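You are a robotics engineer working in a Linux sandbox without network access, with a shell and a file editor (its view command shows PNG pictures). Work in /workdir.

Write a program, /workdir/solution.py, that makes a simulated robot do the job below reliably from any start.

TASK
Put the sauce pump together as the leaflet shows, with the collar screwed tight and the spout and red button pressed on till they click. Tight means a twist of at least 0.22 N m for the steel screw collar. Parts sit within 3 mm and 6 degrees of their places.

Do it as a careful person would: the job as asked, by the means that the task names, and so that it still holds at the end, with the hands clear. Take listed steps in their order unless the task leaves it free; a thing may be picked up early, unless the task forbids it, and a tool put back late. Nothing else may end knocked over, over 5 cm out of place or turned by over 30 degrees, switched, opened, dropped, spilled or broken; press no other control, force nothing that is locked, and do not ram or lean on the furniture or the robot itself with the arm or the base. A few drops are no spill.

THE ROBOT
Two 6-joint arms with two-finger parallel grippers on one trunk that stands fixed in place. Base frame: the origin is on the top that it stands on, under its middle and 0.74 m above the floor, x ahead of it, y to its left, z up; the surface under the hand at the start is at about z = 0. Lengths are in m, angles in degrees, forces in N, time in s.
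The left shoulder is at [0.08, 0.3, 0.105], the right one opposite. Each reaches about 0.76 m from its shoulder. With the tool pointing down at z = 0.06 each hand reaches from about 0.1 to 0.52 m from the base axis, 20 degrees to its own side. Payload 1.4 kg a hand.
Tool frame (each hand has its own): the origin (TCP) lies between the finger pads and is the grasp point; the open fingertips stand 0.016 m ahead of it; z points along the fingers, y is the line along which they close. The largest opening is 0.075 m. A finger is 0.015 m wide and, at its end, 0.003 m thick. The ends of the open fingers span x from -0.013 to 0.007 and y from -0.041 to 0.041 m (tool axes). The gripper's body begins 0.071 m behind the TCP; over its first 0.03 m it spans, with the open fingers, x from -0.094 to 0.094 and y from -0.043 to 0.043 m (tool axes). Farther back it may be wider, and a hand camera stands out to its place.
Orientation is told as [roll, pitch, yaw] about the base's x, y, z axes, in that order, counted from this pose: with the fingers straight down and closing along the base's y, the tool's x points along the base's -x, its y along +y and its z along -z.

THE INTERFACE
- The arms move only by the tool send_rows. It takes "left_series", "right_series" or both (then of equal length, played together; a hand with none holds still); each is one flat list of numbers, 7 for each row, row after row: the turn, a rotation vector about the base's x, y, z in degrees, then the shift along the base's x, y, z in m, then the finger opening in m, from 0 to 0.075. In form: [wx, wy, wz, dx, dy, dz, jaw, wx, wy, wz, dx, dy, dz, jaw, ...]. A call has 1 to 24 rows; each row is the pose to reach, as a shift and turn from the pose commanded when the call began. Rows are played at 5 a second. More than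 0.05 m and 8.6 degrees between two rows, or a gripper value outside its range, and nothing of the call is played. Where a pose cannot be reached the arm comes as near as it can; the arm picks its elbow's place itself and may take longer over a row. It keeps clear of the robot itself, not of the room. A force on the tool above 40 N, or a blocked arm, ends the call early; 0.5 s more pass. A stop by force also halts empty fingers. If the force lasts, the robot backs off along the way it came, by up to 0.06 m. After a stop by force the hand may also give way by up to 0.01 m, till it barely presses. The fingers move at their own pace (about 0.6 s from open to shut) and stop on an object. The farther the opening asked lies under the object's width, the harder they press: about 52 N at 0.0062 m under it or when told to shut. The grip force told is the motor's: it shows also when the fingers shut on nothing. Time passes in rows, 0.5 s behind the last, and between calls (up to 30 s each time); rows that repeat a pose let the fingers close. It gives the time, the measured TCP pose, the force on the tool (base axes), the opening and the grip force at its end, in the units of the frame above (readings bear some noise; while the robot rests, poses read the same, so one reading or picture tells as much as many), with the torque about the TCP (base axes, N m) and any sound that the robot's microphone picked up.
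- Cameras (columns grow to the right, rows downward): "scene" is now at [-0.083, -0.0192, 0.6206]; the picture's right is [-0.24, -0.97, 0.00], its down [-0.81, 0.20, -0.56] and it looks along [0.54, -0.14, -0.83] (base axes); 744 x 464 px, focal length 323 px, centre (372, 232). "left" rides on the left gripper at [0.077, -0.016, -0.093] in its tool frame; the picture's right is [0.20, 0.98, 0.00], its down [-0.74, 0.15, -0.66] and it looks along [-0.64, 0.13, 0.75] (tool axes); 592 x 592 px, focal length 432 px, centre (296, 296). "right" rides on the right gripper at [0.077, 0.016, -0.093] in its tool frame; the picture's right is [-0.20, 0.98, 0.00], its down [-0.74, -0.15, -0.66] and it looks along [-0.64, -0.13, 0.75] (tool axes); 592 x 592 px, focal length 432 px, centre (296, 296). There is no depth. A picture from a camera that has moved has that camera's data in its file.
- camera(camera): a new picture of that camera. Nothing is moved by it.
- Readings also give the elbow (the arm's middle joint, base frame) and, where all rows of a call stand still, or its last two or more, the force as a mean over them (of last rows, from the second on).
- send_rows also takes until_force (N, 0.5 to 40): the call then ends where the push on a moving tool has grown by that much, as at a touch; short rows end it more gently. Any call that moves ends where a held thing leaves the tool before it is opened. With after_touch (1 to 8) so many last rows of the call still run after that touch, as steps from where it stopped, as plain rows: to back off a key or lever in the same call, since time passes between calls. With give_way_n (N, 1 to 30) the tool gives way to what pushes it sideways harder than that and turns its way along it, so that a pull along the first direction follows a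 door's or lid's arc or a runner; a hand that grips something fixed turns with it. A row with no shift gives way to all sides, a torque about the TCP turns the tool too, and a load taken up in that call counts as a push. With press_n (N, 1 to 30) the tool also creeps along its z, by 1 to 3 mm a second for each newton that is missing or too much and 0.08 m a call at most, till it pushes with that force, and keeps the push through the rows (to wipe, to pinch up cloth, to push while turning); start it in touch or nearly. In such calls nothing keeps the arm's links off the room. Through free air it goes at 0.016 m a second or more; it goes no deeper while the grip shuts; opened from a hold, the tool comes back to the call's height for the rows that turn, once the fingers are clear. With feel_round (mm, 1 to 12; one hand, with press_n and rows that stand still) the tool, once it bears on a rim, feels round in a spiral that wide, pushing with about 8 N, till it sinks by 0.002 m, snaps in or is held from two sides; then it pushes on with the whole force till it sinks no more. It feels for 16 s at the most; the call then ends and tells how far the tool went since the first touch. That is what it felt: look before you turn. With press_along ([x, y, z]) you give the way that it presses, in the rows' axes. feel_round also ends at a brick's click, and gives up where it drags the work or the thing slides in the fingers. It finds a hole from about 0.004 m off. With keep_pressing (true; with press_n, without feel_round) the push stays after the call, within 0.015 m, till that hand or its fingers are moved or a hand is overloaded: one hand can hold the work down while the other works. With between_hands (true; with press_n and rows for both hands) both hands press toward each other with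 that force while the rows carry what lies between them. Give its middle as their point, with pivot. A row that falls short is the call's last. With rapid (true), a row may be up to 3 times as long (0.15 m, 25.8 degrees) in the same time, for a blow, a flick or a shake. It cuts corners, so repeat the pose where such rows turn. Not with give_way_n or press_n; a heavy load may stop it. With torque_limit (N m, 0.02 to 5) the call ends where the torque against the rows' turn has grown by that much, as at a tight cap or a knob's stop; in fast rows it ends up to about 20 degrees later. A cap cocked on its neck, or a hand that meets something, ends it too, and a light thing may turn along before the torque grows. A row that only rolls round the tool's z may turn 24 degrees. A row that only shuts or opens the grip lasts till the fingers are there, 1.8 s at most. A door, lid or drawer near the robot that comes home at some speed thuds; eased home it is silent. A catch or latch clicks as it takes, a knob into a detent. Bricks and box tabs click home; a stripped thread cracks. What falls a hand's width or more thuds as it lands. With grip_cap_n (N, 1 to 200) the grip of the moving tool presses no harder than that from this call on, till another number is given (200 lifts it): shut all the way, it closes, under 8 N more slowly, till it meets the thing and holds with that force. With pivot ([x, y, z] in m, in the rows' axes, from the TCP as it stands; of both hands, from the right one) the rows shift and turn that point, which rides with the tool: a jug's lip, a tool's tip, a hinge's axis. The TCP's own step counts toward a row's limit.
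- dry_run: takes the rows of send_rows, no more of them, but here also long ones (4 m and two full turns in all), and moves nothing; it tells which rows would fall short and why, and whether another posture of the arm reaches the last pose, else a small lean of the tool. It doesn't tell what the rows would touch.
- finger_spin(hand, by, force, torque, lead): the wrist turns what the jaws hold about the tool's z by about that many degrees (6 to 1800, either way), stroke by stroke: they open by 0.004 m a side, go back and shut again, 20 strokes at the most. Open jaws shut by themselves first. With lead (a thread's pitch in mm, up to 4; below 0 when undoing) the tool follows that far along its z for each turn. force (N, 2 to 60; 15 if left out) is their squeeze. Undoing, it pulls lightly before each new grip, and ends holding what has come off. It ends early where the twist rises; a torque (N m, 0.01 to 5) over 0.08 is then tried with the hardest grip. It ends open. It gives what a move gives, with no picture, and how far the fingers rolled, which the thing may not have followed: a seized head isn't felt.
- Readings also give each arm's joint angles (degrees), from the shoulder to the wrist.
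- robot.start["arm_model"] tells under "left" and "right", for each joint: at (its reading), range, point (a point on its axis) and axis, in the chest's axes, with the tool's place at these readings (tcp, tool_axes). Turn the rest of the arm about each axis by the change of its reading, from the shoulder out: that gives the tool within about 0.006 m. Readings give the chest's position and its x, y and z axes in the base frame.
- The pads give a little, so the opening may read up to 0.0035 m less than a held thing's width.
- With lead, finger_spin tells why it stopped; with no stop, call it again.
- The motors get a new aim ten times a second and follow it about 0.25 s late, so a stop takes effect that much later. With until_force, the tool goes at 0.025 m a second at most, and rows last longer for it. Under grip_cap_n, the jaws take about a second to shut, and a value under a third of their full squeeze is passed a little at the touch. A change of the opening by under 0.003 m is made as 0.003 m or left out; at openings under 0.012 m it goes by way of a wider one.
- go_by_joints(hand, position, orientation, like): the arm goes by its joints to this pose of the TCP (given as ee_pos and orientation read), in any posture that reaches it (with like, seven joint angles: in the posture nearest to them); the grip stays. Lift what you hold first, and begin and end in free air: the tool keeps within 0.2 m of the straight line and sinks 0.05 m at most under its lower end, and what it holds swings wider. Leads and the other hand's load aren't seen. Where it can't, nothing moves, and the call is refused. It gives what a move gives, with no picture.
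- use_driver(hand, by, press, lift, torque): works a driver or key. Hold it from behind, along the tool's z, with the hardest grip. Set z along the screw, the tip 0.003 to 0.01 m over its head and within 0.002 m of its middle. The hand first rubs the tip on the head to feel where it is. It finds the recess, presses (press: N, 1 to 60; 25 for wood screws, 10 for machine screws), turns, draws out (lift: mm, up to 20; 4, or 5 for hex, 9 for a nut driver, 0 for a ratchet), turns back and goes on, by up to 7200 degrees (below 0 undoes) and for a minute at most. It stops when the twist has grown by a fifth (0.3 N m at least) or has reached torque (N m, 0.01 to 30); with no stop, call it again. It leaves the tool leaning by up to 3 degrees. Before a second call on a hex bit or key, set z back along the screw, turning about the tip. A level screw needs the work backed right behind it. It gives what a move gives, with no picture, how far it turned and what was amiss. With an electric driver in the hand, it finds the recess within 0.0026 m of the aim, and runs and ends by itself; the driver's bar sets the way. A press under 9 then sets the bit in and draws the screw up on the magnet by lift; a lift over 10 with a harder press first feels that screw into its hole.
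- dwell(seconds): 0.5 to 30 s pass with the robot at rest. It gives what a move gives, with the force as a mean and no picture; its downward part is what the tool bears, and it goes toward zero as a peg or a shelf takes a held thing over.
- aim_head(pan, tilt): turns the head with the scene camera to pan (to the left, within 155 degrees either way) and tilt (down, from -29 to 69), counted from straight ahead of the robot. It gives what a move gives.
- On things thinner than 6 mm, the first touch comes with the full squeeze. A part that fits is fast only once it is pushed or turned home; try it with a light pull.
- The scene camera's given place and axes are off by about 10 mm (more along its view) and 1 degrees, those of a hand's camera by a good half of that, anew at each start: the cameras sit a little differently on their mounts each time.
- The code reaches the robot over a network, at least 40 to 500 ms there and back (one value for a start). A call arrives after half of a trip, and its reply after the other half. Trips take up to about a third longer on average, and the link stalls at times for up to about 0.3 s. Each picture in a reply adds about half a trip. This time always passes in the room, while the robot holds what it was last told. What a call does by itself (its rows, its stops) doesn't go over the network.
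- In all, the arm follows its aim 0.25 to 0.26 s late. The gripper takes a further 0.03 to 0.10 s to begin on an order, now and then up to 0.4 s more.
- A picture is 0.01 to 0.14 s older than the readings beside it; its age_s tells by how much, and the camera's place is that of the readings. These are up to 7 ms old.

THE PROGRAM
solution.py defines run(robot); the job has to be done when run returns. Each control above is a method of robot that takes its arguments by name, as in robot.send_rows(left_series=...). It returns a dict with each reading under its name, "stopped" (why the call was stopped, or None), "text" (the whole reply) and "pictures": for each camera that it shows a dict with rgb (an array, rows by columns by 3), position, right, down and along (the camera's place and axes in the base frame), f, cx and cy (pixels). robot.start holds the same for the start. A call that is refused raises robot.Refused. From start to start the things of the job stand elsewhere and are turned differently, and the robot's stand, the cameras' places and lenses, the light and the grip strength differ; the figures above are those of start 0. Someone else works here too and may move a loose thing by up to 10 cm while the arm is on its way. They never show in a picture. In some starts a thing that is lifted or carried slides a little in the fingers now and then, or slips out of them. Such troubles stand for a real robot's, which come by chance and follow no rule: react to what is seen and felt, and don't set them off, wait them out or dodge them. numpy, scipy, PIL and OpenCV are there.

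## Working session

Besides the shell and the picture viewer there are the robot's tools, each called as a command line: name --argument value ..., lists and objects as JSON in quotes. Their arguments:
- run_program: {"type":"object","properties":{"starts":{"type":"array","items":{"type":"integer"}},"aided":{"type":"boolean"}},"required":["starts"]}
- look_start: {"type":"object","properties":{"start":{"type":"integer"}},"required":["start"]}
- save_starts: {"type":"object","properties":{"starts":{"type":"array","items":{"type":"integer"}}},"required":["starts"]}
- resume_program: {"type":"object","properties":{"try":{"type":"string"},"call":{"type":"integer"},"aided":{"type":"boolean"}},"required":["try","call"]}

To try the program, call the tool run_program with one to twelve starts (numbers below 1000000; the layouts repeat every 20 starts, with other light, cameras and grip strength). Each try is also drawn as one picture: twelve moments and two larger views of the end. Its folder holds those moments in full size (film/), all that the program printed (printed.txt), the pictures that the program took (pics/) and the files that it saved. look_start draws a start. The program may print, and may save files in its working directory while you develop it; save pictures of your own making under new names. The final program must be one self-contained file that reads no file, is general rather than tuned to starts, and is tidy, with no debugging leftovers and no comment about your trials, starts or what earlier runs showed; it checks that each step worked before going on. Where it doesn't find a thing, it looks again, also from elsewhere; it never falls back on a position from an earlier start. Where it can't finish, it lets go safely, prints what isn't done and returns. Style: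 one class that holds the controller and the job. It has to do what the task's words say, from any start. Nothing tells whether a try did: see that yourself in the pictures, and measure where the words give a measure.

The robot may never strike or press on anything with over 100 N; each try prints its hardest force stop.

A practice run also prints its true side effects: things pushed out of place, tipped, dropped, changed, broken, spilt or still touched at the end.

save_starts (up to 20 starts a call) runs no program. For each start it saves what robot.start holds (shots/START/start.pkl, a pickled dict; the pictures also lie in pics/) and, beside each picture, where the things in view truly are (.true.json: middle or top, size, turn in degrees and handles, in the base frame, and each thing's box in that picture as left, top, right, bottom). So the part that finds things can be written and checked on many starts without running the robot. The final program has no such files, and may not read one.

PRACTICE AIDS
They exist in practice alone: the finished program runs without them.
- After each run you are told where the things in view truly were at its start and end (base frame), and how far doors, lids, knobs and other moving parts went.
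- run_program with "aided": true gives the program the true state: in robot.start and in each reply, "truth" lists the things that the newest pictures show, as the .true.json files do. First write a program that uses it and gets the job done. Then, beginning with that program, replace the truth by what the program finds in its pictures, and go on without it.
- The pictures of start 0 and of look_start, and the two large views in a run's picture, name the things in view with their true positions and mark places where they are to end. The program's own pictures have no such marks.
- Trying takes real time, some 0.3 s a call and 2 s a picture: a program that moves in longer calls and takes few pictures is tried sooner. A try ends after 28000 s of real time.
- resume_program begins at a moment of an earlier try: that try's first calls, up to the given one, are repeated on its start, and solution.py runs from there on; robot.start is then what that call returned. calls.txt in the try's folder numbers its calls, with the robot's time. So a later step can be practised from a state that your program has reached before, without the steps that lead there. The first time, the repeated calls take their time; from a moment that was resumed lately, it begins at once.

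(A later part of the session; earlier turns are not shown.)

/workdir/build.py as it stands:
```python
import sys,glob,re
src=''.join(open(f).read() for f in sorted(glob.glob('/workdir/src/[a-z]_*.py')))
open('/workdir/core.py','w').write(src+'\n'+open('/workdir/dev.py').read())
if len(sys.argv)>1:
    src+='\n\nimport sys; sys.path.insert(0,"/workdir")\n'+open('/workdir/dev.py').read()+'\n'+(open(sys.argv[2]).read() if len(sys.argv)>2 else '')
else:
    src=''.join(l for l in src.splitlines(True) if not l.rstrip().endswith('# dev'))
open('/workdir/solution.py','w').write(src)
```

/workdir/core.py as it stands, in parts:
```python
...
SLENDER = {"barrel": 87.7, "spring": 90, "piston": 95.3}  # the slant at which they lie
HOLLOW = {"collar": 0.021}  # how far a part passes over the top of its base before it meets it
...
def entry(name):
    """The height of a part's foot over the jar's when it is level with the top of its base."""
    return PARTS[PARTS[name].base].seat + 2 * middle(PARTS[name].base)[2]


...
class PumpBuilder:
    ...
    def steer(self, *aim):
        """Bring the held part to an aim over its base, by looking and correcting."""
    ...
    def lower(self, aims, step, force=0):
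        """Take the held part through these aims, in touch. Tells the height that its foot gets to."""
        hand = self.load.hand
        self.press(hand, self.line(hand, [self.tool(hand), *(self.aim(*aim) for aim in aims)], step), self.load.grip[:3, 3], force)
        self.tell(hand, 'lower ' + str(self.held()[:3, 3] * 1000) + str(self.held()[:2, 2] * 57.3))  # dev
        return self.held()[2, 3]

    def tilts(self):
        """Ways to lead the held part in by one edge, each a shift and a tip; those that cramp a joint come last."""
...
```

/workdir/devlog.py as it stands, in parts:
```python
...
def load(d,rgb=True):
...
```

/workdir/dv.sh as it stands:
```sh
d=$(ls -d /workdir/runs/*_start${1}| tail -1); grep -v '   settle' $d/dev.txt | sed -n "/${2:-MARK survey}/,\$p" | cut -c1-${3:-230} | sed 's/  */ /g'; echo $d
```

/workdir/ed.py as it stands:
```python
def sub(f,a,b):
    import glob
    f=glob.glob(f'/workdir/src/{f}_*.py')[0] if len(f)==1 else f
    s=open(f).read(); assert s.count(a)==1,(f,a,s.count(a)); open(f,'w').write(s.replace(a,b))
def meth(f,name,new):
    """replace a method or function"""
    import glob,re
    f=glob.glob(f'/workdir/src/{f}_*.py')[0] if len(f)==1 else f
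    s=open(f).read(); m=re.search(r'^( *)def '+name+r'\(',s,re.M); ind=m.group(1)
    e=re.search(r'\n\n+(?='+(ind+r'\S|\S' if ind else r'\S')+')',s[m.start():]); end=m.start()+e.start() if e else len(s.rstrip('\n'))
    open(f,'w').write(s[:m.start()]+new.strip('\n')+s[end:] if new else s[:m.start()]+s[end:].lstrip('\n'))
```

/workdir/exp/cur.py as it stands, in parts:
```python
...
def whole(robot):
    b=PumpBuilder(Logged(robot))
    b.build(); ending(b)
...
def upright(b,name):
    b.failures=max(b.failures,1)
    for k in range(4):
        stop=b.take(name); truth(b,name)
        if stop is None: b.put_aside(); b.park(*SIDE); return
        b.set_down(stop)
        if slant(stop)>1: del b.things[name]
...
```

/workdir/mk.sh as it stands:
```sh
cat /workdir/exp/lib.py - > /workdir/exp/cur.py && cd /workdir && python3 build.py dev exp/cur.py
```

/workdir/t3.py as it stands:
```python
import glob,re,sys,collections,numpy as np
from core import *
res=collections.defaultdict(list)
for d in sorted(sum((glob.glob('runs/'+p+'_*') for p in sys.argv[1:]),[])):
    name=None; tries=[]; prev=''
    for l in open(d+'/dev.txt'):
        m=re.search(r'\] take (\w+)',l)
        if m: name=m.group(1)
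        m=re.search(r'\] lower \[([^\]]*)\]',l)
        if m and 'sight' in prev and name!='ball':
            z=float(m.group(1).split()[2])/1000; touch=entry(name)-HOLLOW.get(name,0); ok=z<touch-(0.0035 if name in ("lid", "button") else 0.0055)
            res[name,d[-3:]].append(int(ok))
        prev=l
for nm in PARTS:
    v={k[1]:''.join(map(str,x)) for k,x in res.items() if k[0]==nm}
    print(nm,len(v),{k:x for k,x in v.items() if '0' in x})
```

run_program --starts '[160,161,162,163,164,165,166,167,168,169]' --aided true

```text
start 160: the program ran to its end; ended at 697 s after 393 calls; force stops 0; side effects: none; picture: runs/045_start160/film.png
truly, at the start (base frame, m): steel pump jar middle [0.308, -0.114, 0.068], turned -90.0 degrees; black pump lid middle [0.354, 0.025, 0.029], turned 87.0 degrees; white pump barrel middle [0.454, 0.253, 0.065], turned -28.0 degrees; steel valve ball middle [0.262, 0.036, 0.03], turned -90.0 degrees; steel spring middle [0.496, 0.176, 0.011], turned -80.0 degrees; blue piston middle [0.483, -0.309, 0.04], turned -179.0 degrees; steel screw collar middle [0.315, -0.211, 0.025], turned 91.0 degrees; red push button middle [0.201, -0.178, 0.016], turned 123.0 degrees; green prep board middle [0.338, -0.114, 0.006], turned -90.0 degrees; sauce pump leaflet middle [0.618, -0.1, 0.133], turned -92.0 degrees; ball rest middle [0.262, 0.036, 0.018], turned -90.0 degrees
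truly, at the end (base frame, m): steel pump jar middle [0.304, -0.109, 0.068], turned -97.0 degrees; black pump lid middle [0.304, -0.109, 0.133], turned 81.0 degrees; blue piston middle [0.305, -0.109, 0.17], turned -148.0 degrees; steel screw collar middle [0.304, -0.109, 0.15], turned 30.0 degrees; black pump spout middle [0.274, -0.105, 0.213], turned -99.0 degrees; red push button middle [0.304, -0.109, 0.23], turned 24.0 degrees; green prep board middle [0.338, -0.114, 0.006], turned -90.0 degrees; ball rest middle [0.263, 0.036, 0.018], turned -90.0 degrees; sauce pump leaflet middle [0.618, -0.1, 0.133], turned -92.0 degrees
The pump is put together.

start 161: the program ran to its end; ended at 897 s after 438 calls; force stops 0; side effects: none; picture: runs/045_start161/film.png
truly, at the start (base frame, m): steel pump jar middle [0.141, -0.074, 0.066], turned 9.0 degrees; black pump lid middle [0.35, 0.06, 0.029], turned -72.0 degrees; white pump barrel middle [0.301, 0.225, 0.065], turned -32.0 degrees; steel valve ball middle [0.212, 0.032, 0.03], turned -90.0 degrees; steel spring middle [0.213, 0.099, 0.04], turned -5.0 degrees; blue piston middle [0.394, -0.072, 0.052], turned -177.0 degrees; steel screw collar middle [0.163, -0.252, 0.025], turned -90.0 degrees; black pump spout middle [0.187, -0.37, 0.029], turned 128.0 degrees; red push button middle [0.411, -0.353, 0.02], turned -112.0 degrees; green prep board middle [0.288, -0.118, 0.006], turned -90.0 degrees; sauce pump leaflet middle [0.566, -0.081, 0.133], turned -88.0 degrees; ball rest middle [0.212, 0.032, 0.018], turned -90.0 degrees
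truly, at the end (base frame, m): steel pump jar middle [0.262, -0.063, 0.068], turned -5.0 degrees; black pump lid middle [0.262, -0.064, 0.133], turned -5.0 degrees; blue piston middle [0.262, -0.064, 0.17], turned 148.0 degrees; steel screw collar middle [0.262, -0.064, 0.15], turned -67.0 degrees; black pump spout middle [0.26, -0.095, 0.213], turned -3.0 degrees; red push button middle [0.262, -0.064, 0.23], turned -55.0 degrees; green prep board middle [0.288, -0.118, 0.006], turned -90.0 degrees; sauce pump leaflet middle [0.566, -0.081, 0.133], turned -88.0 degrees; ball rest middle [0.212, 0.032, 0.017], turned -90.0 degrees
The pump is put together.

start 162: the program ran to its end; ended at 700 s after 373 calls; force stops 0; side effects: none; picture: runs/045_start162/film.png
truly, at the start (base frame, m): steel pump jar middle [0.284, 0.116, 0.068], turned -153.0 degrees; black pump lid middle [0.415, 0.298, 0.029], turned 88.0 degrees; white pump barrel middle [0.323, 0.252, 0.065], turned -106.0 degrees; steel valve ball middle [0.267, 0.256, 0.03], turned -90.0 degrees; steel spring middle [0.426, 0.459, 0.04], turned 127.0 degrees; blue piston middle [0.427, 0.097, 0.052], turned -20.0 degrees; steel screw collar middle [0.371, -0.197, 0.025], turned 61.0 degrees; black pump spout middle [0.286, -0.16, 0.029], turned 165.0 degrees; red push button middle [0.467, -0.18, 0.02], turned -108.0 degrees; ball rest middle [0.267, 0.256, 0.018], turned -90.0 degrees; green prep board middle [0.342, 0.106, 0.006], turned -90.0 degrees; sauce pump leaflet middle [0.608, 0.101, 0.133], turned -94.0 degrees
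truly, at the end (base frame, m): steel pump jar middle [0.284, 0.116, 0.068], turned -154.0 degrees; black pump lid middle [0.285, 0.116, 0.133], turned 24.0 degrees; blue piston middle [0.285, 0.116, 0.17], turned 12.0 degrees; steel screw collar middle [0.285, 0.116, 0.15], turned 110.0 degrees; black pump spout middle [0.272, 0.144, 0.213], turned -156.0 degrees; red push button middle [0.285, 0.116, 0.23], turned -43.0 degrees; ball rest middle [0.267, 0.257, 0.017], turned -90.0 degrees; green prep board middle [0.342, 0.106, 0.006], turned -90.0 degrees; sauce pump leaflet middle [0.608, 0.101, 0.133], turned -94.0 degrees
The pump is put together.

start 163: the program ran to its end; ended at 807 s after 404 calls; force stops 0; side effects: none; picture: runs/045_start163/film.png
truly, at the start (base frame, m): steel pump jar middle [0.138, -0.02, 0.066], turned -33.0 degrees; black pump lid middle [0.363, 0.108, 0.029], turned -109.0 degrees; white pump barrel middle [0.209, 0.194, 0.065], turned 92.0 degrees; steel valve ball middle [0.212, 0.1, 0.03], turned -90.0 degrees; steel spring middle [0.409, 0.244, 0.04], turned -105.0 degrees; blue piston middle [0.336, -0.117, 0.052], turned -175.0 degrees; steel screw collar middle [0.373, -0.292, 0.025], turned -151.0 degrees; black pump spout middle [0.189, -0.309, 0.029], turned 106.0 degrees; red push button middle [0.218, -0.151, 0.02], turned -112.0 degrees; sauce pump leaflet middle [0.565, -0.121, 0.133], turned -88.0 degrees; ball rest middle [0.212, 0.1, 0.018], turned -90.0 degrees; green prep board middle [0.287, -0.049, 0.006], turned -90.0 degrees
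truly, at the end (base frame, m): steel pump jar middle [0.267, -0.022, 0.068], turned -3.0 degrees; black pump lid middle [0.267, -0.022, 0.133], turned 175.0 degrees; blue piston middle [0.267, -0.021, 0.17], turned -174.0 degrees; steel screw collar middle [0.267, -0.022, 0.15], turned -106.0 degrees; black pump spout middle [0.264, -0.052, 0.213], turned -5.0 degrees; red push button middle [0.267, -0.021, 0.23], turned -136.0 degrees; ball rest middle [0.212, 0.101, 0.018], turned -90.0 degrees; sauce pump leaflet middle [0.565, -0.121, 0.133], turned -88.0 degrees; green prep board middle [0.287, -0.05, 0.006], turned -90.0 degrees
Trouble with the spout: the spout slipped out of the right hand
The pump is put together.

start 164: the program ran to its end; ended at 878 s after 439 calls; force stops 0; side effects: none; picture: runs/045_start164/film.png
truly, at the start (base frame, m): steel pump jar middle [0.257, -0.053, 0.068], turned 20.0 degrees; black pump lid middle [0.436, 0.195, 0.029], turned 179.0 degrees; white pump barrel middle [0.156, 0.151, 0.017], turned -80.0 degrees; steel valve ball middle [0.265, 0.14, 0.03], turned -90.0 degrees; steel spring middle [0.342, 0.216, 0.04], turned -125.0 degrees; blue piston middle [0.34, 0.107, 0.052], turned -114.0 degrees; steel screw collar middle [0.453, -0.27, 0.025], turned 143.0 degrees; black pump spout middle [0.263, -0.268, 0.029], turned 83.0 degrees; red push button middle [0.224, -0.21, 0.02], turned 86.0 degrees; ball rest middle [0.265, 0.14, 0.018], turned -90.0 degrees; green prep board middle [0.34, -0.01, 0.006], turned -90.0 degrees; sauce pump leaflet middle [0.616, -0.003, 0.133], turned -89.0 degrees
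truly, at the end (base frame, m): steel pump jar middle [0.258, -0.05, 0.068], turned 16.0 degrees; black pump lid middle [0.258, -0.05, 0.133], turned -166.0 degrees; blue piston middle [0.258, -0.05, 0.17], turned -149.0 degrees; steel screw collar middle [0.258, -0.05, 0.15], turned 176.0 degrees; black pump spout middle [0.265, -0.08, 0.213], turned 14.0 degrees; red push button middle [0.258, -0.05, 0.23], turned 161.0 degrees; ball rest middle [0.266, 0.141, 0.018], turned -90.0 degrees
The pump is put together.

start 165: the program ran to its end; ended at 798 s after 421 calls; force stops 0; side effects: none; picture: runs/045_start165/film.png
truly, at the start (base frame, m): steel pump jar middle [0.221, 0.039, 0.068], turned -96.0 degrees; black pump lid middle [0.406, 0.172, 0.029], turned -164.0 degrees; white pump barrel middle [0.366, 0.373, 0.065], turned -64.0 degrees; steel valve ball middle [0.259, 0.154, 0.03], turned -88.0 degrees; steel spring middle [0.426, 0.357, 0.04], turned 96.0 degrees; blue piston middle [0.51, -0.152, 0.034], turned 26.0 degrees; steel screw collar middle [0.366, -0.238, 0.025], turned 167.0 degrees; black pump spout middle [0.236, -0.255, 0.029], turned 116.0 degrees; red push button middle [0.227, -0.113, 0.02], turned 99.0 degrees; ball rest middle [0.259, 0.154, 0.018], turned -88.0 degrees; green prep board middle [0.338, 0.006, 0.006], turned -88.0 degrees; sauce pump leaflet middle [0.611, -0.045, 0.133], turned -90.0 degrees
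truly, at the end (base frame, m): steel pump jar middle [0.276, 0.007, 0.068], turned -1.0 degrees; black pump lid middle [0.276, 0.007, 0.133], turned 178.0 degrees; blue piston middle [0.277, 0.007, 0.17], turned 78.0 degrees; steel screw collar middle [0.276, 0.007, 0.15], turned -145.0 degrees; black pump spout middle [0.277, -0.024, 0.213], turned 0.0 degrees; red push button middle [0.277, 0.007, 0.23], turned 77.0 degrees; ball rest middle [0.259, 0.155, 0.018], turned -88.0 degrees
Trouble with the piston: the piston doesn't show over the pump
The pump is put together.

start 166: the program ran to its end; ended at 830 s after 434 calls; force stops 0; side effects: none; picture: runs/045_start166/film.png
truly, at the start (base frame, m): steel pump jar middle [0.382, -0.238, 0.068], turned -179.0 degrees; black pump lid middle [0.335, 0.155, 0.029], turned -90.0 degrees; white pump barrel middle [0.395, 0.325, 0.065], turned -24.0 degrees; steel valve ball middle [0.215, 0.14, 0.03], turned -90.0 degrees; steel spring middle [0.32, 0.367, 0.04], turned -167.0 degrees; blue piston middle [0.389, -0.009, 0.052], turned -79.0 degrees; steel screw collar middle [0.148, -0.045, 0.021], turned 92.0 degrees; black pump spout middle [0.281, -0.368, 0.029], turned 5.0 degrees; red push button middle [0.215, 0.193, 0.02], turned 179.0 degrees; ball rest middle [0.215, 0.14, 0.018], turned -90.0 degrees; sauce pump leaflet middle [0.56, -0.01, 0.133], turned -90.0 degrees; green prep board middle [0.29, -0.01, 0.006], turned -90.0 degrees
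truly, at the end (base frame, m): steel pump jar middle [0.321, -0.095, 0.068], turned 146.0 degrees; black pump lid middle [0.321, -0.095, 0.133], turned 144.0 degrees; blue piston middle [0.321, -0.095, 0.17], turned -64.0 degrees; steel screw collar middle [0.321, -0.095, 0.15], turned 175.0 degrees; black pump spout middle [0.339, -0.07, 0.213], turned 143.0 degrees; red push button middle [0.321, -0.095, 0.23], turned -147.0 degrees; ball rest middle [0.217, 0.141, 0.018], turned -90.0 degrees; green prep board middle [0.29, -0.01, 0.006], turned -90.0 degrees
The pump is put together.

start 167: the program ran to its end; ended at 892 s after 497 calls; force stops 0; side effects: none; picture: runs/045_start167/film.png
truly, at the start (base frame, m): steel pump jar middle [0.179, -0.092, 0.068], turned -175.0 degrees; black pump lid middle [0.358, 0.046, 0.029], turned -84.0 degrees; white pump barrel middle [0.328, 0.166, 0.065], turned -55.0 degrees; steel valve ball middle [0.215, 0.04, 0.03], turned -90.0 degrees; steel spring middle [0.458, 0.155, 0.011], turned -90.0 degrees; blue piston middle [0.46, -0.069, 0.031], turned -128.0 degrees; steel screw collar middle [0.303, -0.437, 0.025], turned 20.0 degrees; red push button middle [0.152, -0.214, 0.016], turned 140.0 degrees; green prep board middle [0.29, -0.11, 0.006], turned -90.0 degrees; sauce pump leaflet middle [0.567, -0.1, 0.133], turned -93.0 degrees; ball rest middle [0.215, 0.04, 0.018], turned -90.0 degrees
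truly, at the end (base frame, m): steel pump jar middle [0.287, -0.104, 0.068], turned 105.0 degrees; black pump lid middle [0.287, -0.104, 0.133], turned -77.0 degrees; blue piston middle [0.287, -0.103, 0.17], turned -157.0 degrees; steel screw collar middle [0.287, -0.104, 0.15], turned 30.0 degrees; black pump spout middle [0.317, -0.096, 0.213], turned 104.0 degrees; red push button middle [0.287, -0.103, 0.23], turned -155.0 degrees; green prep board middle [0.29, -0.11, 0.006], turned -90.0 degrees; sauce pump leaflet middle [0.567, -0.1, 0.133], turned -93.0 degrees; ball rest middle [0.216, 0.04, 0.018], turned -89.0 degrees
The pump is put together.

start 168: the program ran to its end; ended at 744 s after 427 calls; force stops 0; side effects: none; picture: runs/045_start168/film.png
truly, at the start (base frame, m): steel pump jar middle [0.144, -0.034, 0.066], turned 46.0 degrees; black pump lid middle [0.335, 0.105, 0.029], turned -90.0 degrees; white pump barrel middle [0.178, 0.179, 0.065], turned -28.0 degrees; steel valve ball middle [0.215, 0.09, 0.03], turned -90.0 degrees; steel spring middle [0.281, 0.316, 0.04], turned -54.0 degrees; blue piston middle [0.328, -0.214, 0.052], turned -95.0 degrees; steel screw collar middle [0.398, -0.324, 0.025], turned 144.0 degrees; black pump spout middle [0.292, -0.39, 0.029], turned 56.0 degrees; red push button middle [0.278, -0.023, 0.02], turned 29.0 degrees; green prep board middle [0.29, -0.06, 0.006], turned -90.0 degrees; ball rest middle [0.215, 0.09, 0.018], turned -90.0 degrees; sauce pump leaflet middle [0.546, 0.023, 0.133], turned -86.0 degrees
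truly, at the end (base frame, m): steel pump jar middle [0.349, -0.11, 0.068], turned -3.0 degrees; black pump lid middle [0.349, -0.11, 0.133], turned 175.0 degrees; blue piston middle [0.349, -0.11, 0.17], turned -114.0 degrees; steel screw collar middle [0.349, -0.11, 0.15], turned 157.0 degrees; black pump spout middle [0.347, -0.141, 0.213], turned -4.0 degrees; red push button middle [0.349, -0.11, 0.23], turned 66.0 degrees; ball rest middle [0.216, 0.09, 0.018], turned -91.0 degrees; green prep board middle [0.29, -0.06, 0.006], turned -90.0 degrees; sauce pump leaflet middle [0.546, 0.023, 0.133], turned -86.0 degrees
The pump is put together.

start 169: the program ran to its end; ended at 963 s after 642 calls; force stops 0; side effects: none; picture: runs/045_start169/film.png
truly, at the start (base frame, m): steel pump jar middle [0.279, -0.129, 0.068], turned -155.0 degrees; black pump lid middle [0.401, 0.158, 0.029], turned 158.0 degrees; white pump barrel middle [0.452, 0.285, 0.065], turned 146.0 degrees; steel valve ball middle [0.265, 0.14, 0.03], turned -90.0 degrees; steel spring middle [0.177, 0.192, 0.011], turned 87.0 degrees; blue piston middle [0.465, 0.058, 0.052], turned -103.0 degrees; steel screw collar middle [0.196, 0.008, 0.021], turned 141.0 degrees; black pump spout middle [0.231, -0.341, 0.029], turned -11.0 degrees; red push button middle [0.345, -0.282, 0.02], turned 166.0 degrees; ball rest middle [0.265, 0.14, 0.018], turned -90.0 degrees; green prep board middle [0.34, -0.01, 0.006], turned -90.0 degrees; sauce pump leaflet middle [0.604, -0.022, 0.133], turned -92.0 degrees
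truly, at the end (base frame, m): steel pump jar middle [0.279, -0.129, 0.068], turned -156.0 degrees; black pump lid middle [0.279, -0.129, 0.133], turned 22.0 degrees; blue piston middle [0.28, -0.129, 0.17], turned -172.0 degrees; steel screw collar middle [0.279, -0.129, 0.15], turned -145.0 degrees; black pump spout middle [0.268, -0.1, 0.213], turned -157.0 degrees; red push button middle [0.28, -0.129, 0.23], turned -160.0 degrees; ball rest middle [0.265, 0.141, 0.017], turned -90.0 degrees; green prep board middle [0.34, -0.01, 0.006], turned -90.0 degrees
Trouble with the spring: the spring won't go into its place
Trouble with the collar: the collar is stuck above its place
The pump is put together.
```

```bash
cd /workdir; export OMP_NUM_THREADS=1 OPENBLAS_NUM_THREADS=1; python3 t3.py 045; sh dv.sh 169 'MARK ball' 170 | sed -n 1,60p
```

```text
jar 0 {}
lid 10 {'169': '01'}
barrel 10 {'167': '0'}
ball 0 {}
spring 10 {'160': '01', '169': '00000001'}
piston 10 {}
collar 10 {}
spout 10 {}
button 10 {}
[133 186s] MARK ball wall 534 cpu 34 mem 493
[133 186s] take spring left 0.38 lean 105 [32.4 22.2]
[137 194s] seen 0.89 [-4.5 -0.3 0. ] [ 0.2 -0.1 -0.1 -0.1 -0. -0. 0.3 -0.4 -0.8]
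[140 199s] shut tcp [192. 189.2 22. ] F [ 0.4 -1. 1.7] T [2. 1. 5.] w 22.4 g 56 | 
[144 206s] down tcp [362.6 220.3 33.7] F [0.2 0.1 1. ] T [-5. 4. 1.] w 22.4 g 55 | 
[145 207s] relaxed tcp [361.6 219.8 33.3] F [1.1 0. 0.7] T [ 3. -2. -4.] w 22.4 g 55 | 
[147 210s] take spring left 0.64 lean 85 False
[150 212s] seen 0.63 [-1.2 -6. 0. ] [ 0.4 -0.2 -0.2 -0.3 -0. -0.1 2.4 -0.7 2.3]
[153 217s] shut tcp [364.6 219.1 34.8] F [-0.2 0.1 0.3] T [ 0. 0. -1.] w 22.0 g 55 | 
[155 223s] watch right 0.86 40.0 50.0 0.27 0.97
[159 226s] sight grip [ 2.2 0. -2.8] [-0. 2.5 -0.2] jar [0.5 0.8] tool [ 7.1 -3.6 -1.8] [81 0 68 41 63 76] at [ -5. 4.6 162.6]
[163 231s] sight grip [ 0. -0. -0.1] [-0. 0.7 -0.2] jar [ 0.2 -0.2] tool [ 1.3 -0.7 0.6] [82 20 14 53 17 77] at [ 0.7 0.6 150.8]
[166 232s] sight grip [ 0.5 -0.1 -0.1] [-0. -0.7 -0.1] jar [ 0.1 -0. ] tool [ 0.2 -0.1 0.1] [80 5 21 54 22 79] at [ 0.7 -0.2 150.1]
[167 236s] lower [ -0.7 0.1 148.2][ 0.1 -2.2] tcp [ 279.7 -117.5 203.2] F [0.2 0.8 1.1] T [ 0. 3. -3.] w 22.0 g 55 | 
[168 238s] lower [ -0.3 -4. 151.8][0.2 0.7] tcp [ 278.5 -115.9 207.3] F [-0.7 -0.3 -0.8] T [ 0. -4. -1.] w 22.0 g 55 | 
[170 238s] sight grip [0.6 0.1 0.6] [ 0.1 -2.2 0.7] jar [0.3 0. ] tool [-1. 0.3 -0.5] [76 5 26 49 42 78] at [ 0.6 -4.2 150.7]
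[176 242s] sight grip [-1. 0.1 3.6] [-0.1 -4.4 -0.2] jar [ 0.3 -0.1] tool [-1.3 0.6 -0.4] [76 4 29 46 45 77] at [ 0.5 -0.7 150.5]
[181 246s] sight grip [-0.8 0.2 1.6] [-0. -1.7 0.6] jar [0.2 0.2] tool [-1. 0.2 -0. ] [68 3 44 44 64 77] at [ -0.1 -1.4 150.3]
[185 248s] sight grip [0.1 0.1 0.2] [-0. -0.7 0.4] jar [-0.1 0.6] tool [ 0.5 -0.8 -0.3] [65 0 38 43 57 78] at [ -1.1 -1.7 149.3]
[190 256s] lower [ 0.9 2.2 147. ][ 0.1 -1.7] tcp [ 281. -120.1 203.2] F [ 0.6 -0.3 0.4] T [ 1. -6. 1.] w 22.0 g 55 | 
[191 258s] lower [ 1.2 -1.6 156.1][-0. 0.2] tcp [ 279.8 -118.1 212.7] F [ 0.7 -0.2 -1.6] T [-2. -4. 2.] w 22.0 g 55 | 
[193 258s] sight grip [ 1.3 0. -2.3] [0. 1.9 0.4] jar [0.2 0.4] tool [ 2. -0.7 -1. ] [65 1 58 50 62 78] at [ 0. -2.5 154.3]
[197 260s] sight grip [ 0.3 -0.1 -1.4] [ 0. 1.9 -0.4] jar [-0.2 -0.5] tool [-1.4 0.7 0.5] [61 4 59 51 43 79] at [ 2.2 -7.2 150.8]
[202 264s] sight grip [-0.1 -0.1 -0. ] [-0. 0.3 -0.2] jar [ 0.3 -0.3] tool [-0.9 1. 0. ] [67 23 41 59 20 80] at [ 2.9 -5.5 149.3]
[206 266s] sight grip [-0.3 -0.1 0.3] [-0. 0. -0.2] jar [ 0.2 -0.1] tool [-0.8 0.6 0.3] [65 21 46 53 21 79] at [ 3.8 -4.5 151.5]
[208 272s] lower [ 0.4 2. 144.1][-0.1 -1.4] tcp [ 282.3 -120.6 200.4] F [ 0.9 -2.1 0.6] T [ 1. 3. -4.] w 22.0 g 55 | 
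[209 273s] lower [ 1.4 -3.8 153.4][-0.2 0.3] tcp [ 279.7 -117. 210. ] F [ 0.1 -0.2 -0.8] T [1. 0. 2.] w 22.0 g 55 | 
[211 273s] sight grip [0.3 0.3 2.5] [-0. -5.9 0.7] jar [0.1 0.1] tool [-0.7 0.5 0.1] [69 32 49 60 67 78] at [ 1.7 -2. 152.8]
[218 279s] sight grip [ 1.1 -0.2 -1.5] [ 0. 1.2 -0. ] jar [-0.1 0.1] tool [0.5 0. 0.3] [74 5 44 53 19 78] at [ 2. -2.6 148.9]
[223 282s] sight grip [ 0.4 0. -0.4] [-0. 0. 0.3] jar [0.2 0.1] tool [-0.5 0. 0.3] [70 10 38 52 59 78] at [ 2.2 -0.7 150.1]
[224 286s] lower [ 1.2 0.6 142.4][-0.3 -1.5] tcp [ 283.4 -122.2 201.2] F [-0.1 1.3 -0.9] T [ 2. -2. -1.] w 22.0 g 55 | 
[225 288s] lower [ -1.3 -1.8 153.5][-0.1 -0.1] tcp [ 285. -120.1 212.5] F [ 1.5 -1.9 0.3] T [3. 5. 5.] w 22.0 g 55 | 
[225 288s] TROUBLE spring the spring won't go into its place 
[225 288s] MARK trouble_225 wall 898 cpu 47 mem 493
[230 300s] watch right 0.99 40.0 50.0 0.27 0.96
[234 304s] sight grip [-1.5 0.3 2.4] [-0.1 -2.6 0.2] jar [-0.3 -0.2] tool [-2.8 5.5 -0.9] [65 18 68 57 69 78] at [ 3.5 -3.7 162.5]
[243 313s] sight grip [ 1.3 -0.3 -1.7] [ 0.1 1. -0.2] jar [0.2 0.9] tool [ 2.2 -1.3 -0.2] [66 11 53 38 77 77] at [ 0.2 1.8 150.9]
[247 316s] sight grip [0.1 0.1 0.7] [-0. -0.9 0.2] jar [-0.4 -0.1] tool [ 0.6 -0.2 -0.4] [73 14 53 30 73 75] at [ 0.7 0.3 149.4]
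[252 319s] sight grip [ 1.2 -0.2 -1.2] [0. 0.5 0.1] jar [-0.2 0.4] tool [ 1.1 -0.9 0.1] [73 15 32 37 30 77] at [ 1.2 0.1 148.8]
[253 323s] lower [ -0.3 -1.9 141.7][-0. -1.1] tcp [ 283.8 -120. 201.8] F [ 0.4 0.7 -1. ] T [ 0. 2. -1.] w 22.0 g 55 | 
[254 325s] lower [ -0.9 -3.5 152.7][ 0.2 -0. ] tcp [ 283.9 -119.2 212.9] F [ 0.4 -1. -1.4] T [ 1. -4. 0.] w 22.0 g 55 | 
[256 325s] sight grip [-2.8 0.3 0.9] [-0. 2. -0.3] jar [0.2 0.2] tool [ 0.2 -0.5 -0.1] [71 34 44 34 57 74] at [ -1. -1.3 155. ]
[261 329s] sight grip [-0.6 -0.2 -0.6] [ 0. 2.9 -0.2] jar [ 0.4 -0.4] tool [-1.5 1.1 0.2] [67 25 36 32 65 74] at [ 0.6 -5.8 150.8]
[264 331s] sight grip [-0.9 0. -0.6] [-0. 3.3 0.1] jar [0.3 0.3] tool [-0.8 -0.1 -0.2] [80 55 53 27 76 74] at [ 0.4 -3.2 150.4]
[272 337s] sight grip [-1.3 -0. -0.2] [-0. 2.3 -0.2] jar [-0.1 -0.2] tool [-0.1 0. 0.5] [82 48 54 35 69 74] at [ -0.2 -3.5 151.9]
[275 343s] lower [ 1.5 1.7 148.3][ 0.4 -2.2] tcp [ 279.5 -116.1 201.1] F [-1.3 0.9 1.6] T [2. 1. 1.] w 22.0 g 55 | 
[276 344s] lower [ 0.7 -2.7 152.1][0.1 0.5] tcp [ 279.4 -113.4 205.4] F [-1.1 0.2 -0.6] T [-4. 3. 4.] w 22.0 g 55 | 
[278 344s] sight grip [-1.4 -0.2 -1.1] [-0.5 2.8 -2.2] jar [ 1. -1.5] tool [ 0.3 -0.1 -0.6] [91 39 57 39 78 76] at [ 0.8 -5.2 152.9]
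[282 348s] sight grip [ 1.5 -0.2 -0.7] [ 0.1 -0.2 -0.2] jar [-0.1 -0.1] tool [-0.3 0. 0.4] [73 55 56 33 22 76] at [ 3.2 -5.1 148.3]
[288 352s] sight grip [ 0.6 0. -0.1] [ 0.1 -0.2 0.4] jar [-0.3 -0.4] tool [ 1.7 0.2 -0.2] [69 57 31 39 13 77] at [ 0.1 -4. 149.5]
[292 355s] sight grip [-2.2 -0.1 -1.1] [-0. 4.2 -0.2] jar [ 0.2 -0.1] tool [ 0. 0.3 -0.2] [92 34 55 40 23 75] at [ 3.2 -5.3 152.6]
[296 362s] lower [ 1.4 2.9 150.2][-0.4 -2.6] tcp [ 279.7 -117.9 199.8] F [ 0.4 -0.7 2.8] T [0. 0. 1.] w 22.0 g 55 | 
[297 363s] lower [ 2.1 -0.3 152.4][-0.4 0.2] tcp [ 278.7 -116.9 202.7] F [ 0.4 0.1 -0.7] T [-4. 0. 2.] w 22.0 g 55 | 
[299 363s] sight grip [ 2.1 -0.2 1.5] [-0.1 -5. -0.6] jar [-0. 0.3] tool [ 0.3 -1. -0.2] [75 51 51 42 69 78] at [ 2.3 2.4 150.1]
[302 365s] sight grip [ 2.2 -0.4 -1.3] [ 0.1 -1.6 -0. ] jar [0.3 0.7] tool [ 0.3 -1.4 0.8] [72 22 44 46 54 78] at [ 4.3 1.7 149.3]
[306 368s] sight grip [-1.1 0.5 2. ] [-0.1 -1.2 0.4] jar [-0. -0.6] tool [-0.8 1.2 -0.6] [73 11 58 46 71 79] at [ 2.6 -0.4 149.5]
[310 371s] sight grip [-0.3 0.2 0.3] [-0. 0. 0.1] jar [0.1 0.1] tool [-0.6 0.1 0.1] [72 48 56 49 74 78] at [ 2.9 0.1 150.3]
[311 375s] lower [ 2. -3. 138.5][-0.4 -0.3] tcp [ 278.8 -116.4 193.3] F [ 0.2 1.4 -1.3] T [-2. -3. -1.] w 22.0 g 56 | 
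[312 377s] lower [ 1. -2.3 116.8][-0.2 -0.3] tcp [ 279.8 -116.7 171.6] F [-0.2 0.2 0.8] T [2. 3. 2.] w 22.0 g 55 | 
[314 380s] MARK spring wall 1188 cpu 60 mem 493
```

```bash
cd /workdir; sh dv.sh 169 'MARK piston' 170 | grep -v -e idle -e twist | sed -n 1,48p; sh dv.sh 165 'MARK spring' 170 | sed -n 1,18p;  sh dv.sh 167 'MARK lid' 170 | sed -n 1,18p
```

```text
[348 424s] MARK piston wall 1282 cpu 68 mem 493
[348 424s] take collar left 0.92 lean 40 False
[352 433s] seen 0.82 [ 0.4 -0.7 0.1] [ 0.4 -0. 0. 0. -0.1 -0.4 -0.8 0.4 -1.3]
[355 438s] shut tcp [201.2 11.5 28.1] F [-0.5 0.7 -0.1] T [1. 0. 1.] w 48.0 g 55 | 
[360 444s] sight grip [-1.3 0. 0.1] [-0.1 -0.4 0.1] jar [-0. -1.8] tool [ 0.8 -0.2 -1. ] [83 0 92 67 81 85] at [ -1.3 1. 216.9]
[365 451s] sight grip [ 0. -0. -0.] [ 0.1 -0.1 -0. ] jar [ 0. -0.5] tool [ 0.1 0. -0.3] [82 0 97 30 84 85] at [ -0.6 -1.2 200.7]
[371 455s] sight grip [-0. 0. 0.] [-0. 0. 0.] jar [ 0.1 -0.1] tool [-0.6 -0.1 0.1] [83 0 98 19 85 85] at [ 0.3 -1. 201.2]
[375 458s] sight grip [-0. -0. -0.] [ 0. -0. -0.] jar [0.1 0. ] tool [-1.1 -0.7 -0.2] [83 0 95 34 83 85] at [ 0.8 0.7 201.1]
[377 464s] lower [ 1.1 0.2 168.6][-0.3 -0.1] tcp [ 281.4 -124.1 199.2] F [ 1.9 -1.7 -0.1] T [ 1. 0. -1.] w 48.0 g 54 | 
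[379 464s] sight grip [-0.1 0. 0. ] [-0. -0.1 0. ] jar [ 0.1 -0.2] tool [1.3 0.9 0.1] [74 0 81 0 69 85] at [ -0.5 -0.2 168.7]
[386 470s] sight grip [ 0.1 -0.1 -0.2] [0. 0. 0.] jar [0. 0.1] tool [0.2 0.8 0.1] [79 0 42 0 56 87] at [ -0.7 -1. 151.9]
[389 472s] sight grip [-0. -0. -0.] [ 0. -0. -0.] jar [-0.1 -0.5] tool [-1. -0.7 0. ] [79 0 23 0 52 88] at [ 0.8 0.5 150.8]
[390 475s] lower [ 1. 3.8 147.6][-0.1 -2. ] tcp [ 282.8 -127.4 178. ] F [-1. -1.3 3.4] T [11. 4. -3.] w 48.0 g 54 | 
[391 476s] lower [ -0.5 0.6 152.3][-0.2 -0.2] tcp [ 283.1 -124.4 182.9] F [-0.9 0.7 -2.1] T [ 2. -2. -2.] w 48.0 g 55 | 
[392 478s] lower [ 1.5 3.6 147.8][-0.1 -2.3] tcp [ 282.2 -127.3 178.1] F [ 0.5 -0.4 3.8] T [13. 4. 3.] w 48.0 g 55 | 
[393 479s] lower [ -0.6 1.8 153.2][-0.2 -0.2] tcp [ 283.6 -125.4 183.8] F [-0.8 0.6 -1.1] T [-4. -1. 2.] w 48.0 g 54 | 
[394 481s] lower [ -1.2 3.8 147.2][-0.1 -1.9] tcp [ 284.8 -126.5 177.6] F [ 0.3 -1.1 3. ] T [12. 5. -3.] w 48.0 g 55 | 
[395 482s] lower [ 0.7 1.4 153.5][ 0. -0.3] tcp [ 282.3 -125.6 184.1] F [-1.2 1.4 -0.5] T [-3. 0. -1.] w 48.0 g 54 | 
[396 485s] lower [ 0.4 4.5 147.4][ 0.1 -1.9] tcp [ 283.5 -127.9 177.8] F [-0.3 -0.2 3.7] T [14. 1. -1.] w 48.0 g 54 | 
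[397 486s] lower [ 0.1 1. 152.2][-0. 0.] tcp [ 282.6 -125.1 182.8] F [-0.1 0.5 -1.2] T [1. 0. 0.] w 48.0 g 55 | 
[398 488s] lower [ 0.5 0.3 146.3][ 0.1 -1.8] tcp [ 281.7 -124.1 176.7] F [-0.3 0.4 2.7] T [4. 3. 2.] w 48.0 g 55 | 
[399 489s] lower [ 1.3 -1.1 150.7][-0.1 -0.3] tcp [ 280.6 -123.6 181.2] F [-1.1 1.3 -1.1] T [-1. 4. -1.] w 48.0 g 55 | 
[399 489s] TROUBLE collar the collar is stuck above its place 
[399 489s] MARK trouble_399 wall 1432 cpu 76 mem 493
[406 501s] sight grip [0. 0. 0.] [ 0. 0.6 -0. ] jar [ 0.3 -0.5] tool [ 0.6 -0.7 -1.3] [80 0 73 61 71 87] at [ 0.2 1. 213.1]
[415 511s] sight grip [ 0. -0. -0.] [ 0. -0.1 -0. ] jar [-0. -0.3] tool [ 0.2 0.1 -0.3] [82 0 97 0 81 88] at [ 1. 0.6 200.1]
[416 517s] lower [ 1.8 0.9 164. ][-0.1 0.1] tcp [ 281.2 -126.5 194.6] F [ 0.9 -0.7 0.1] T [4. 2. 5.] w 48.0 g 54 | 
[418 517s] sight grip [-0.1 0. 0.1] [ 0. -0.1 -0. ] jar [0.1 0.1] tool [-0.1 0.6 0.1] [75 0 0 0 60 87] at [ 1.8 0.5 164.1]
[421 519s] sight grip [ 0.1 -0. -0.1] [ 0. -0. 0.] jar [-0.3 0. ] tool [-0.3 0.2 -0.2] [79 0 22 0 57 91] at [ 1.3 0. 150.7]
[422 522s] lower [ 0.7 3.9 147.2][ 0.1 -2.1] tcp [ 283. -128. 177.5] F [ 1. -1.3 3.9] T [8. 6. 2.] w 48.0 g 54 | 
[423 523s] lower [ 1.1 -1. 155.8][ 0.1 -0.4] tcp [ 280.9 -124.3 186.3] F [-0.8 3. -1.3] T [ 1. 3. -2.] w 48.0 g 55 | 
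[424 525s] lower [ 2. -0.6 145.4][ 0.3 -1.1] tcp [ 280. -124.8 175.8] F [0.4 0.3 4.1] T [8. 3. 4.] w 48.0 g 54 | 
[425 526s] lower [ 1.3 -1.1 152.2][ 0.1 -0.3] tcp [ 280.6 -124.2 182.8] F [-0.1 0.9 -1.8] T [-3. 2. 1.] w 48.0 g 55 | 
[426 528s] lower [ -2.5 2.4 147. ][ 0.3 -2. ] tcp [ 285.3 -125.4 177.3] F [ 0.4 -0.8 2.5] T [7. 4. 4.] w 48.0 g 54 | 
[427 529s] lower [ 1. 0.5 152.9][ 0.3 -0.3] tcp [ 281.5 -125.6 183.4] F [-0.1 0.9 -0.6] T [-1. 0. -5.] w 48.0 g 55 | 
[428 531s] lower [ 1.5 4.4 147.2][ 0.4 -1.8] tcp [ 282.5 -128.9 177.5] F [ 0.8 -2.8 5.5] T [ 9. 6. -6.] w 48.0 g 54 | 
[429 532s] lower [ -0.2 0.5 153.6][ 0. -0.4] tcp [ 282.7 -125. 184.1] F [-0.4 -0.7 0. ] T [0. 0. 4.] w 48.0 g 55 | 
[430 535s] lower [ -0. -2.9 135. ][ 0. -0.] tcp [ 281.2 -122.1 165.6] F [ 0.5 -1.3 0. ] T [-3. -8. 1.] w 48.0 g 54 | 
[432 538s] stroke left 6.8 10 50
[435 541s] screw 0.67 0.65 9.3 [ 285.9 -130.4] -154.2
[445 564s] screw 0.62 0.79 8.3 [ 284.5 -131.9] -153.2
[459 590s] screw 0.65 0.72 7.8 [ 285.5 -131.2] -153.5
[469 612s] screw 0.65 0.79 7.5 [ 285.2 -130.8] -154.4
[479 634s] screw 0.65 0.77 6.6 [ 284.7 -131.8] -152.9
[489 655s] screw 0.66 0.81 5.9 [ 284.9 -132. ] -153.5
[500 677s] screw 0.59 0.71 5.2 [ 284.9 -131.6] -154.0
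[510 700s] screw 0.63 0.73 4.4 [ 285.1 -131.6] -156.0
[521 723s] screw 0.64 0.77 3.6 [ 285.6 -132.3] -155.8
[133 245s] MARK spring wall 858 cpu 60 mem 528
[133 245s] take piston right 0.09 lean 95 False
[137 253s] find piston scene 0 False
[137 253s] seen 0.91 [-1.1 0.6 0.3] [-0. -0. -0. 0. 0. 0. 0.5 0. -1.1]
[140 258s] shut tcp [ 523.6 -151.8 58.2] F [-1.4 -0.4 0.2] T [-3. 0. -5.] w 10.6 g 56 | 
[142 265s] watch left 0.94 -80.0 50.0 0.27 0.94
[146 269s] sight grip [4.4 0.1 1.4] [-0. -2.6 0. ] jar [-0.3 -0.2] tool [-0.4 0.4 2.9] [33 77 0 63 0 45] at [ 2. 1.8 166.8]
[150 274s] sight grip [-0.7 0. 0. ] [0. 0.2 0. ] jar [-0. -0.2] tool [ 0.7 -0. -0.1] [ 5 69 2 48 2 41] at [ 3.4 1.5 149.8]
[150 274s] TROUBLE piston the piston doesn't show over the pump 
[150 274s] MARK trouble_150 wall 940 cpu 64 mem 528
[155 288s] watch left 0.99 -60.0 50.0 0.27 0.94
[159 291s] sight grip [-3.8 -0.1 0.7] [0.1 0.6 0. ] jar [ 0.5 -0.1] tool [-0.2 -0.3 -1. ] [68 76 0 65 0 82] at [ -2.1 0.8 168.2]
[163 296s] sight grip [-0.3 0.1 -0.5] [0. 0.8 0.1] jar [-0. 0.] tool [-0.4 -0. -0.4] [74 77 79 57 79 83] at [ 1.4 2.1 149.8]
[172 305s] sight grip [-0.1 -0. 0.2] [-0. -0.1 -0. ] jar [-0. 0.2] tool [ 0.2 -0.1 0.1] [75 77 91 58 91 83] at [ 3.1 3. 151.3]
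[177 309s] sight grip [ 0.1 0. -0.2] [-0. 0.1 0. ] jar [ 0. -0.] tool [ 0.3 0.2 -0.1] [74 81 73 61 73 84] at [ 2.5 2.5 149.5]
[178 314s] lower [ 0.6 0.5 133.7][0.2 0. ] tcp [271.4 -0.1 209.3] F [ 0.1 -0.3 -0.1] T [2. 0. 1.] w 10.6 g 56 | 
[179 316s] lower [ 2.1 1.7 119.5][-0.1 -0.4] tcp [272.6 0.6 195. ] F [-1.1 -0.4 0.6] T [-3. 5. -4.] w 10.6 g 56 | 
[183 319s] inspect piston 0.93 127.0 [ 0.9 1.5 118.5] 0.1 label 0.43
[96 189s] MARK lid wall 454 cpu 87 mem 630
[96 189s] take barrel left 0.95 lean 45 False
[100 196s] seen 0.72 [-0. -0.1 0. ] [-0.1 -0. -0.1 -0.1 -0.3 -0.1 0.3 -0.6 0.2]
[103 200s] shut tcp [324.2 164.6 118.9] F [ 0.4 -0.2 1.2] T [ 0. 0. -4.] w 36.3 g 59 | 
[105 205s] watch right 0.99 40.0 50.0 0.3 0.99
[109 210s] sight grip [ 0.5 -0. -1.5] [ 0. -0.2 -0. ] jar [0.2 0.3] tool [ 0.4 0.8 -1.2] [74 73 0 86 0 84] at [ -1.7 0.9 160.3]
[114 215s] sight grip [0. 0.1 0. ] [-0. 0.1 0. ] jar [ 0.5 -0.4] tool [-0.7 -0.3 -0. ] [75 81 0 85 0 84] at [ -2.2 1.1 142.5]
[120 220s] sight grip [ 0.1 0. -0.1] [-0. 0. 0.] jar [-0.1 0.4] tool [-0.8 -0.3 0.1] [75 79 0 86 0 84] at [ -3.7 1.5 141.1]
[126 224s] sight grip [-0.1 0. 0.1] [-0. -0. 0.] jar [0. 0.] tool [-0.3 -0.3 -0.2] [75 79 0 85 0 84] at [ -3.2 0.6 142.4]
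[127 229s] lower [ -1.3 1.2 132.3][0.5 0.2] tcp [ 287.4 -110.9 250.4] F [0.2 0.8 0.3] T [ 5. -3. 0.] w 36.3 g 59 | 
[128 234s] lower [-0.8 2.3 51.3][-0. 0.] tcp [ 286.8 -111.7 169.4] F [ 0.3 -1. -0.4] T [ 0. -1. -1.] w 36.3 g 59 | 
[132 238s] inspect barrel 0.52 216.0 [ 2.3 1.3 40.2] 2.0 label 0.14
[132 238s] MARK barrel wall 585 cpu 92 mem 630
[132 238s] take ball left 0.98 lean 5 False
[136 246s] seen 0.95 [-0.2 0.2 0. ] [-0. -0.1 -0. -0. 0.5 -0.1 -0.1 0.9 0.2]
[139 252s] shut tcp [216.1 40.8 40.6] F [ 0.1 -0.4 0.1] T [ 2. 3. -1.] w 14.8 g 14 | 
[141 257s] watch right 0.99 40.0 50.0 0.3 0.99
[145 261s] sight grip [0. 0. 0.] [0. 0. 0.] jar [-0.7 -0. ] tool [ 1.6 2.1 -0.6] [50 45 33 45 73 77] at [ 1.8 -2. 165.3]
```

```bash
cd /workdir; export OMP_NUM_THREADS=1 OPENBLAS_NUM_THREADS=1
python3 - <<'E'
from ed import *
meth('g','insert','''
    def insert(self):
        """Start the held part into or onto its base: tipped so that one edge leads, then pushed across and set upright."""
        name = self.load.name
        top, touch, rise = entry(name), entry(name) - HOLLOW.get(name, 0), 0.007 if name == "lid" else 0.004
        inside = touch - (0.0035 if name in ("lid", "button") else 0.0055)
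        for shift, tip in self.tilts():
            self.steer(top + rise, -shift, tip)
            if name == "lid":  # its corners have to be drawn well across before it goes down
                dip = (touch - 0.0012, -shift, tip), (touch - 0.0022, 2.7 * shift, tip), (touch - 0.0065, 2.3 * shift)
            else:
                dip = (touch - 0.003, -shift, tip), (touch - 0.005, shift, tip), (touch - 0.007, shift)
            height = self.lower([(touch + rise, -shift, tip), *dip, (touch - 0.01,)], 0.002)
            if name in SLENDER and inside < height < touch - 0.002:  # it may be only the joints' friction that holds it back
                height = self.lower([(touch - 0.014,)], 0.002)
            if height < inside:
                return
            self.lower([(top + 0.01,)], 0.005)
        raise RuntimeError(f"the {name} won't go into its place")
''')
E
sh mk.sh <<'E'
def run(robot): whole(robot)
E
```

```text
(no output)
```

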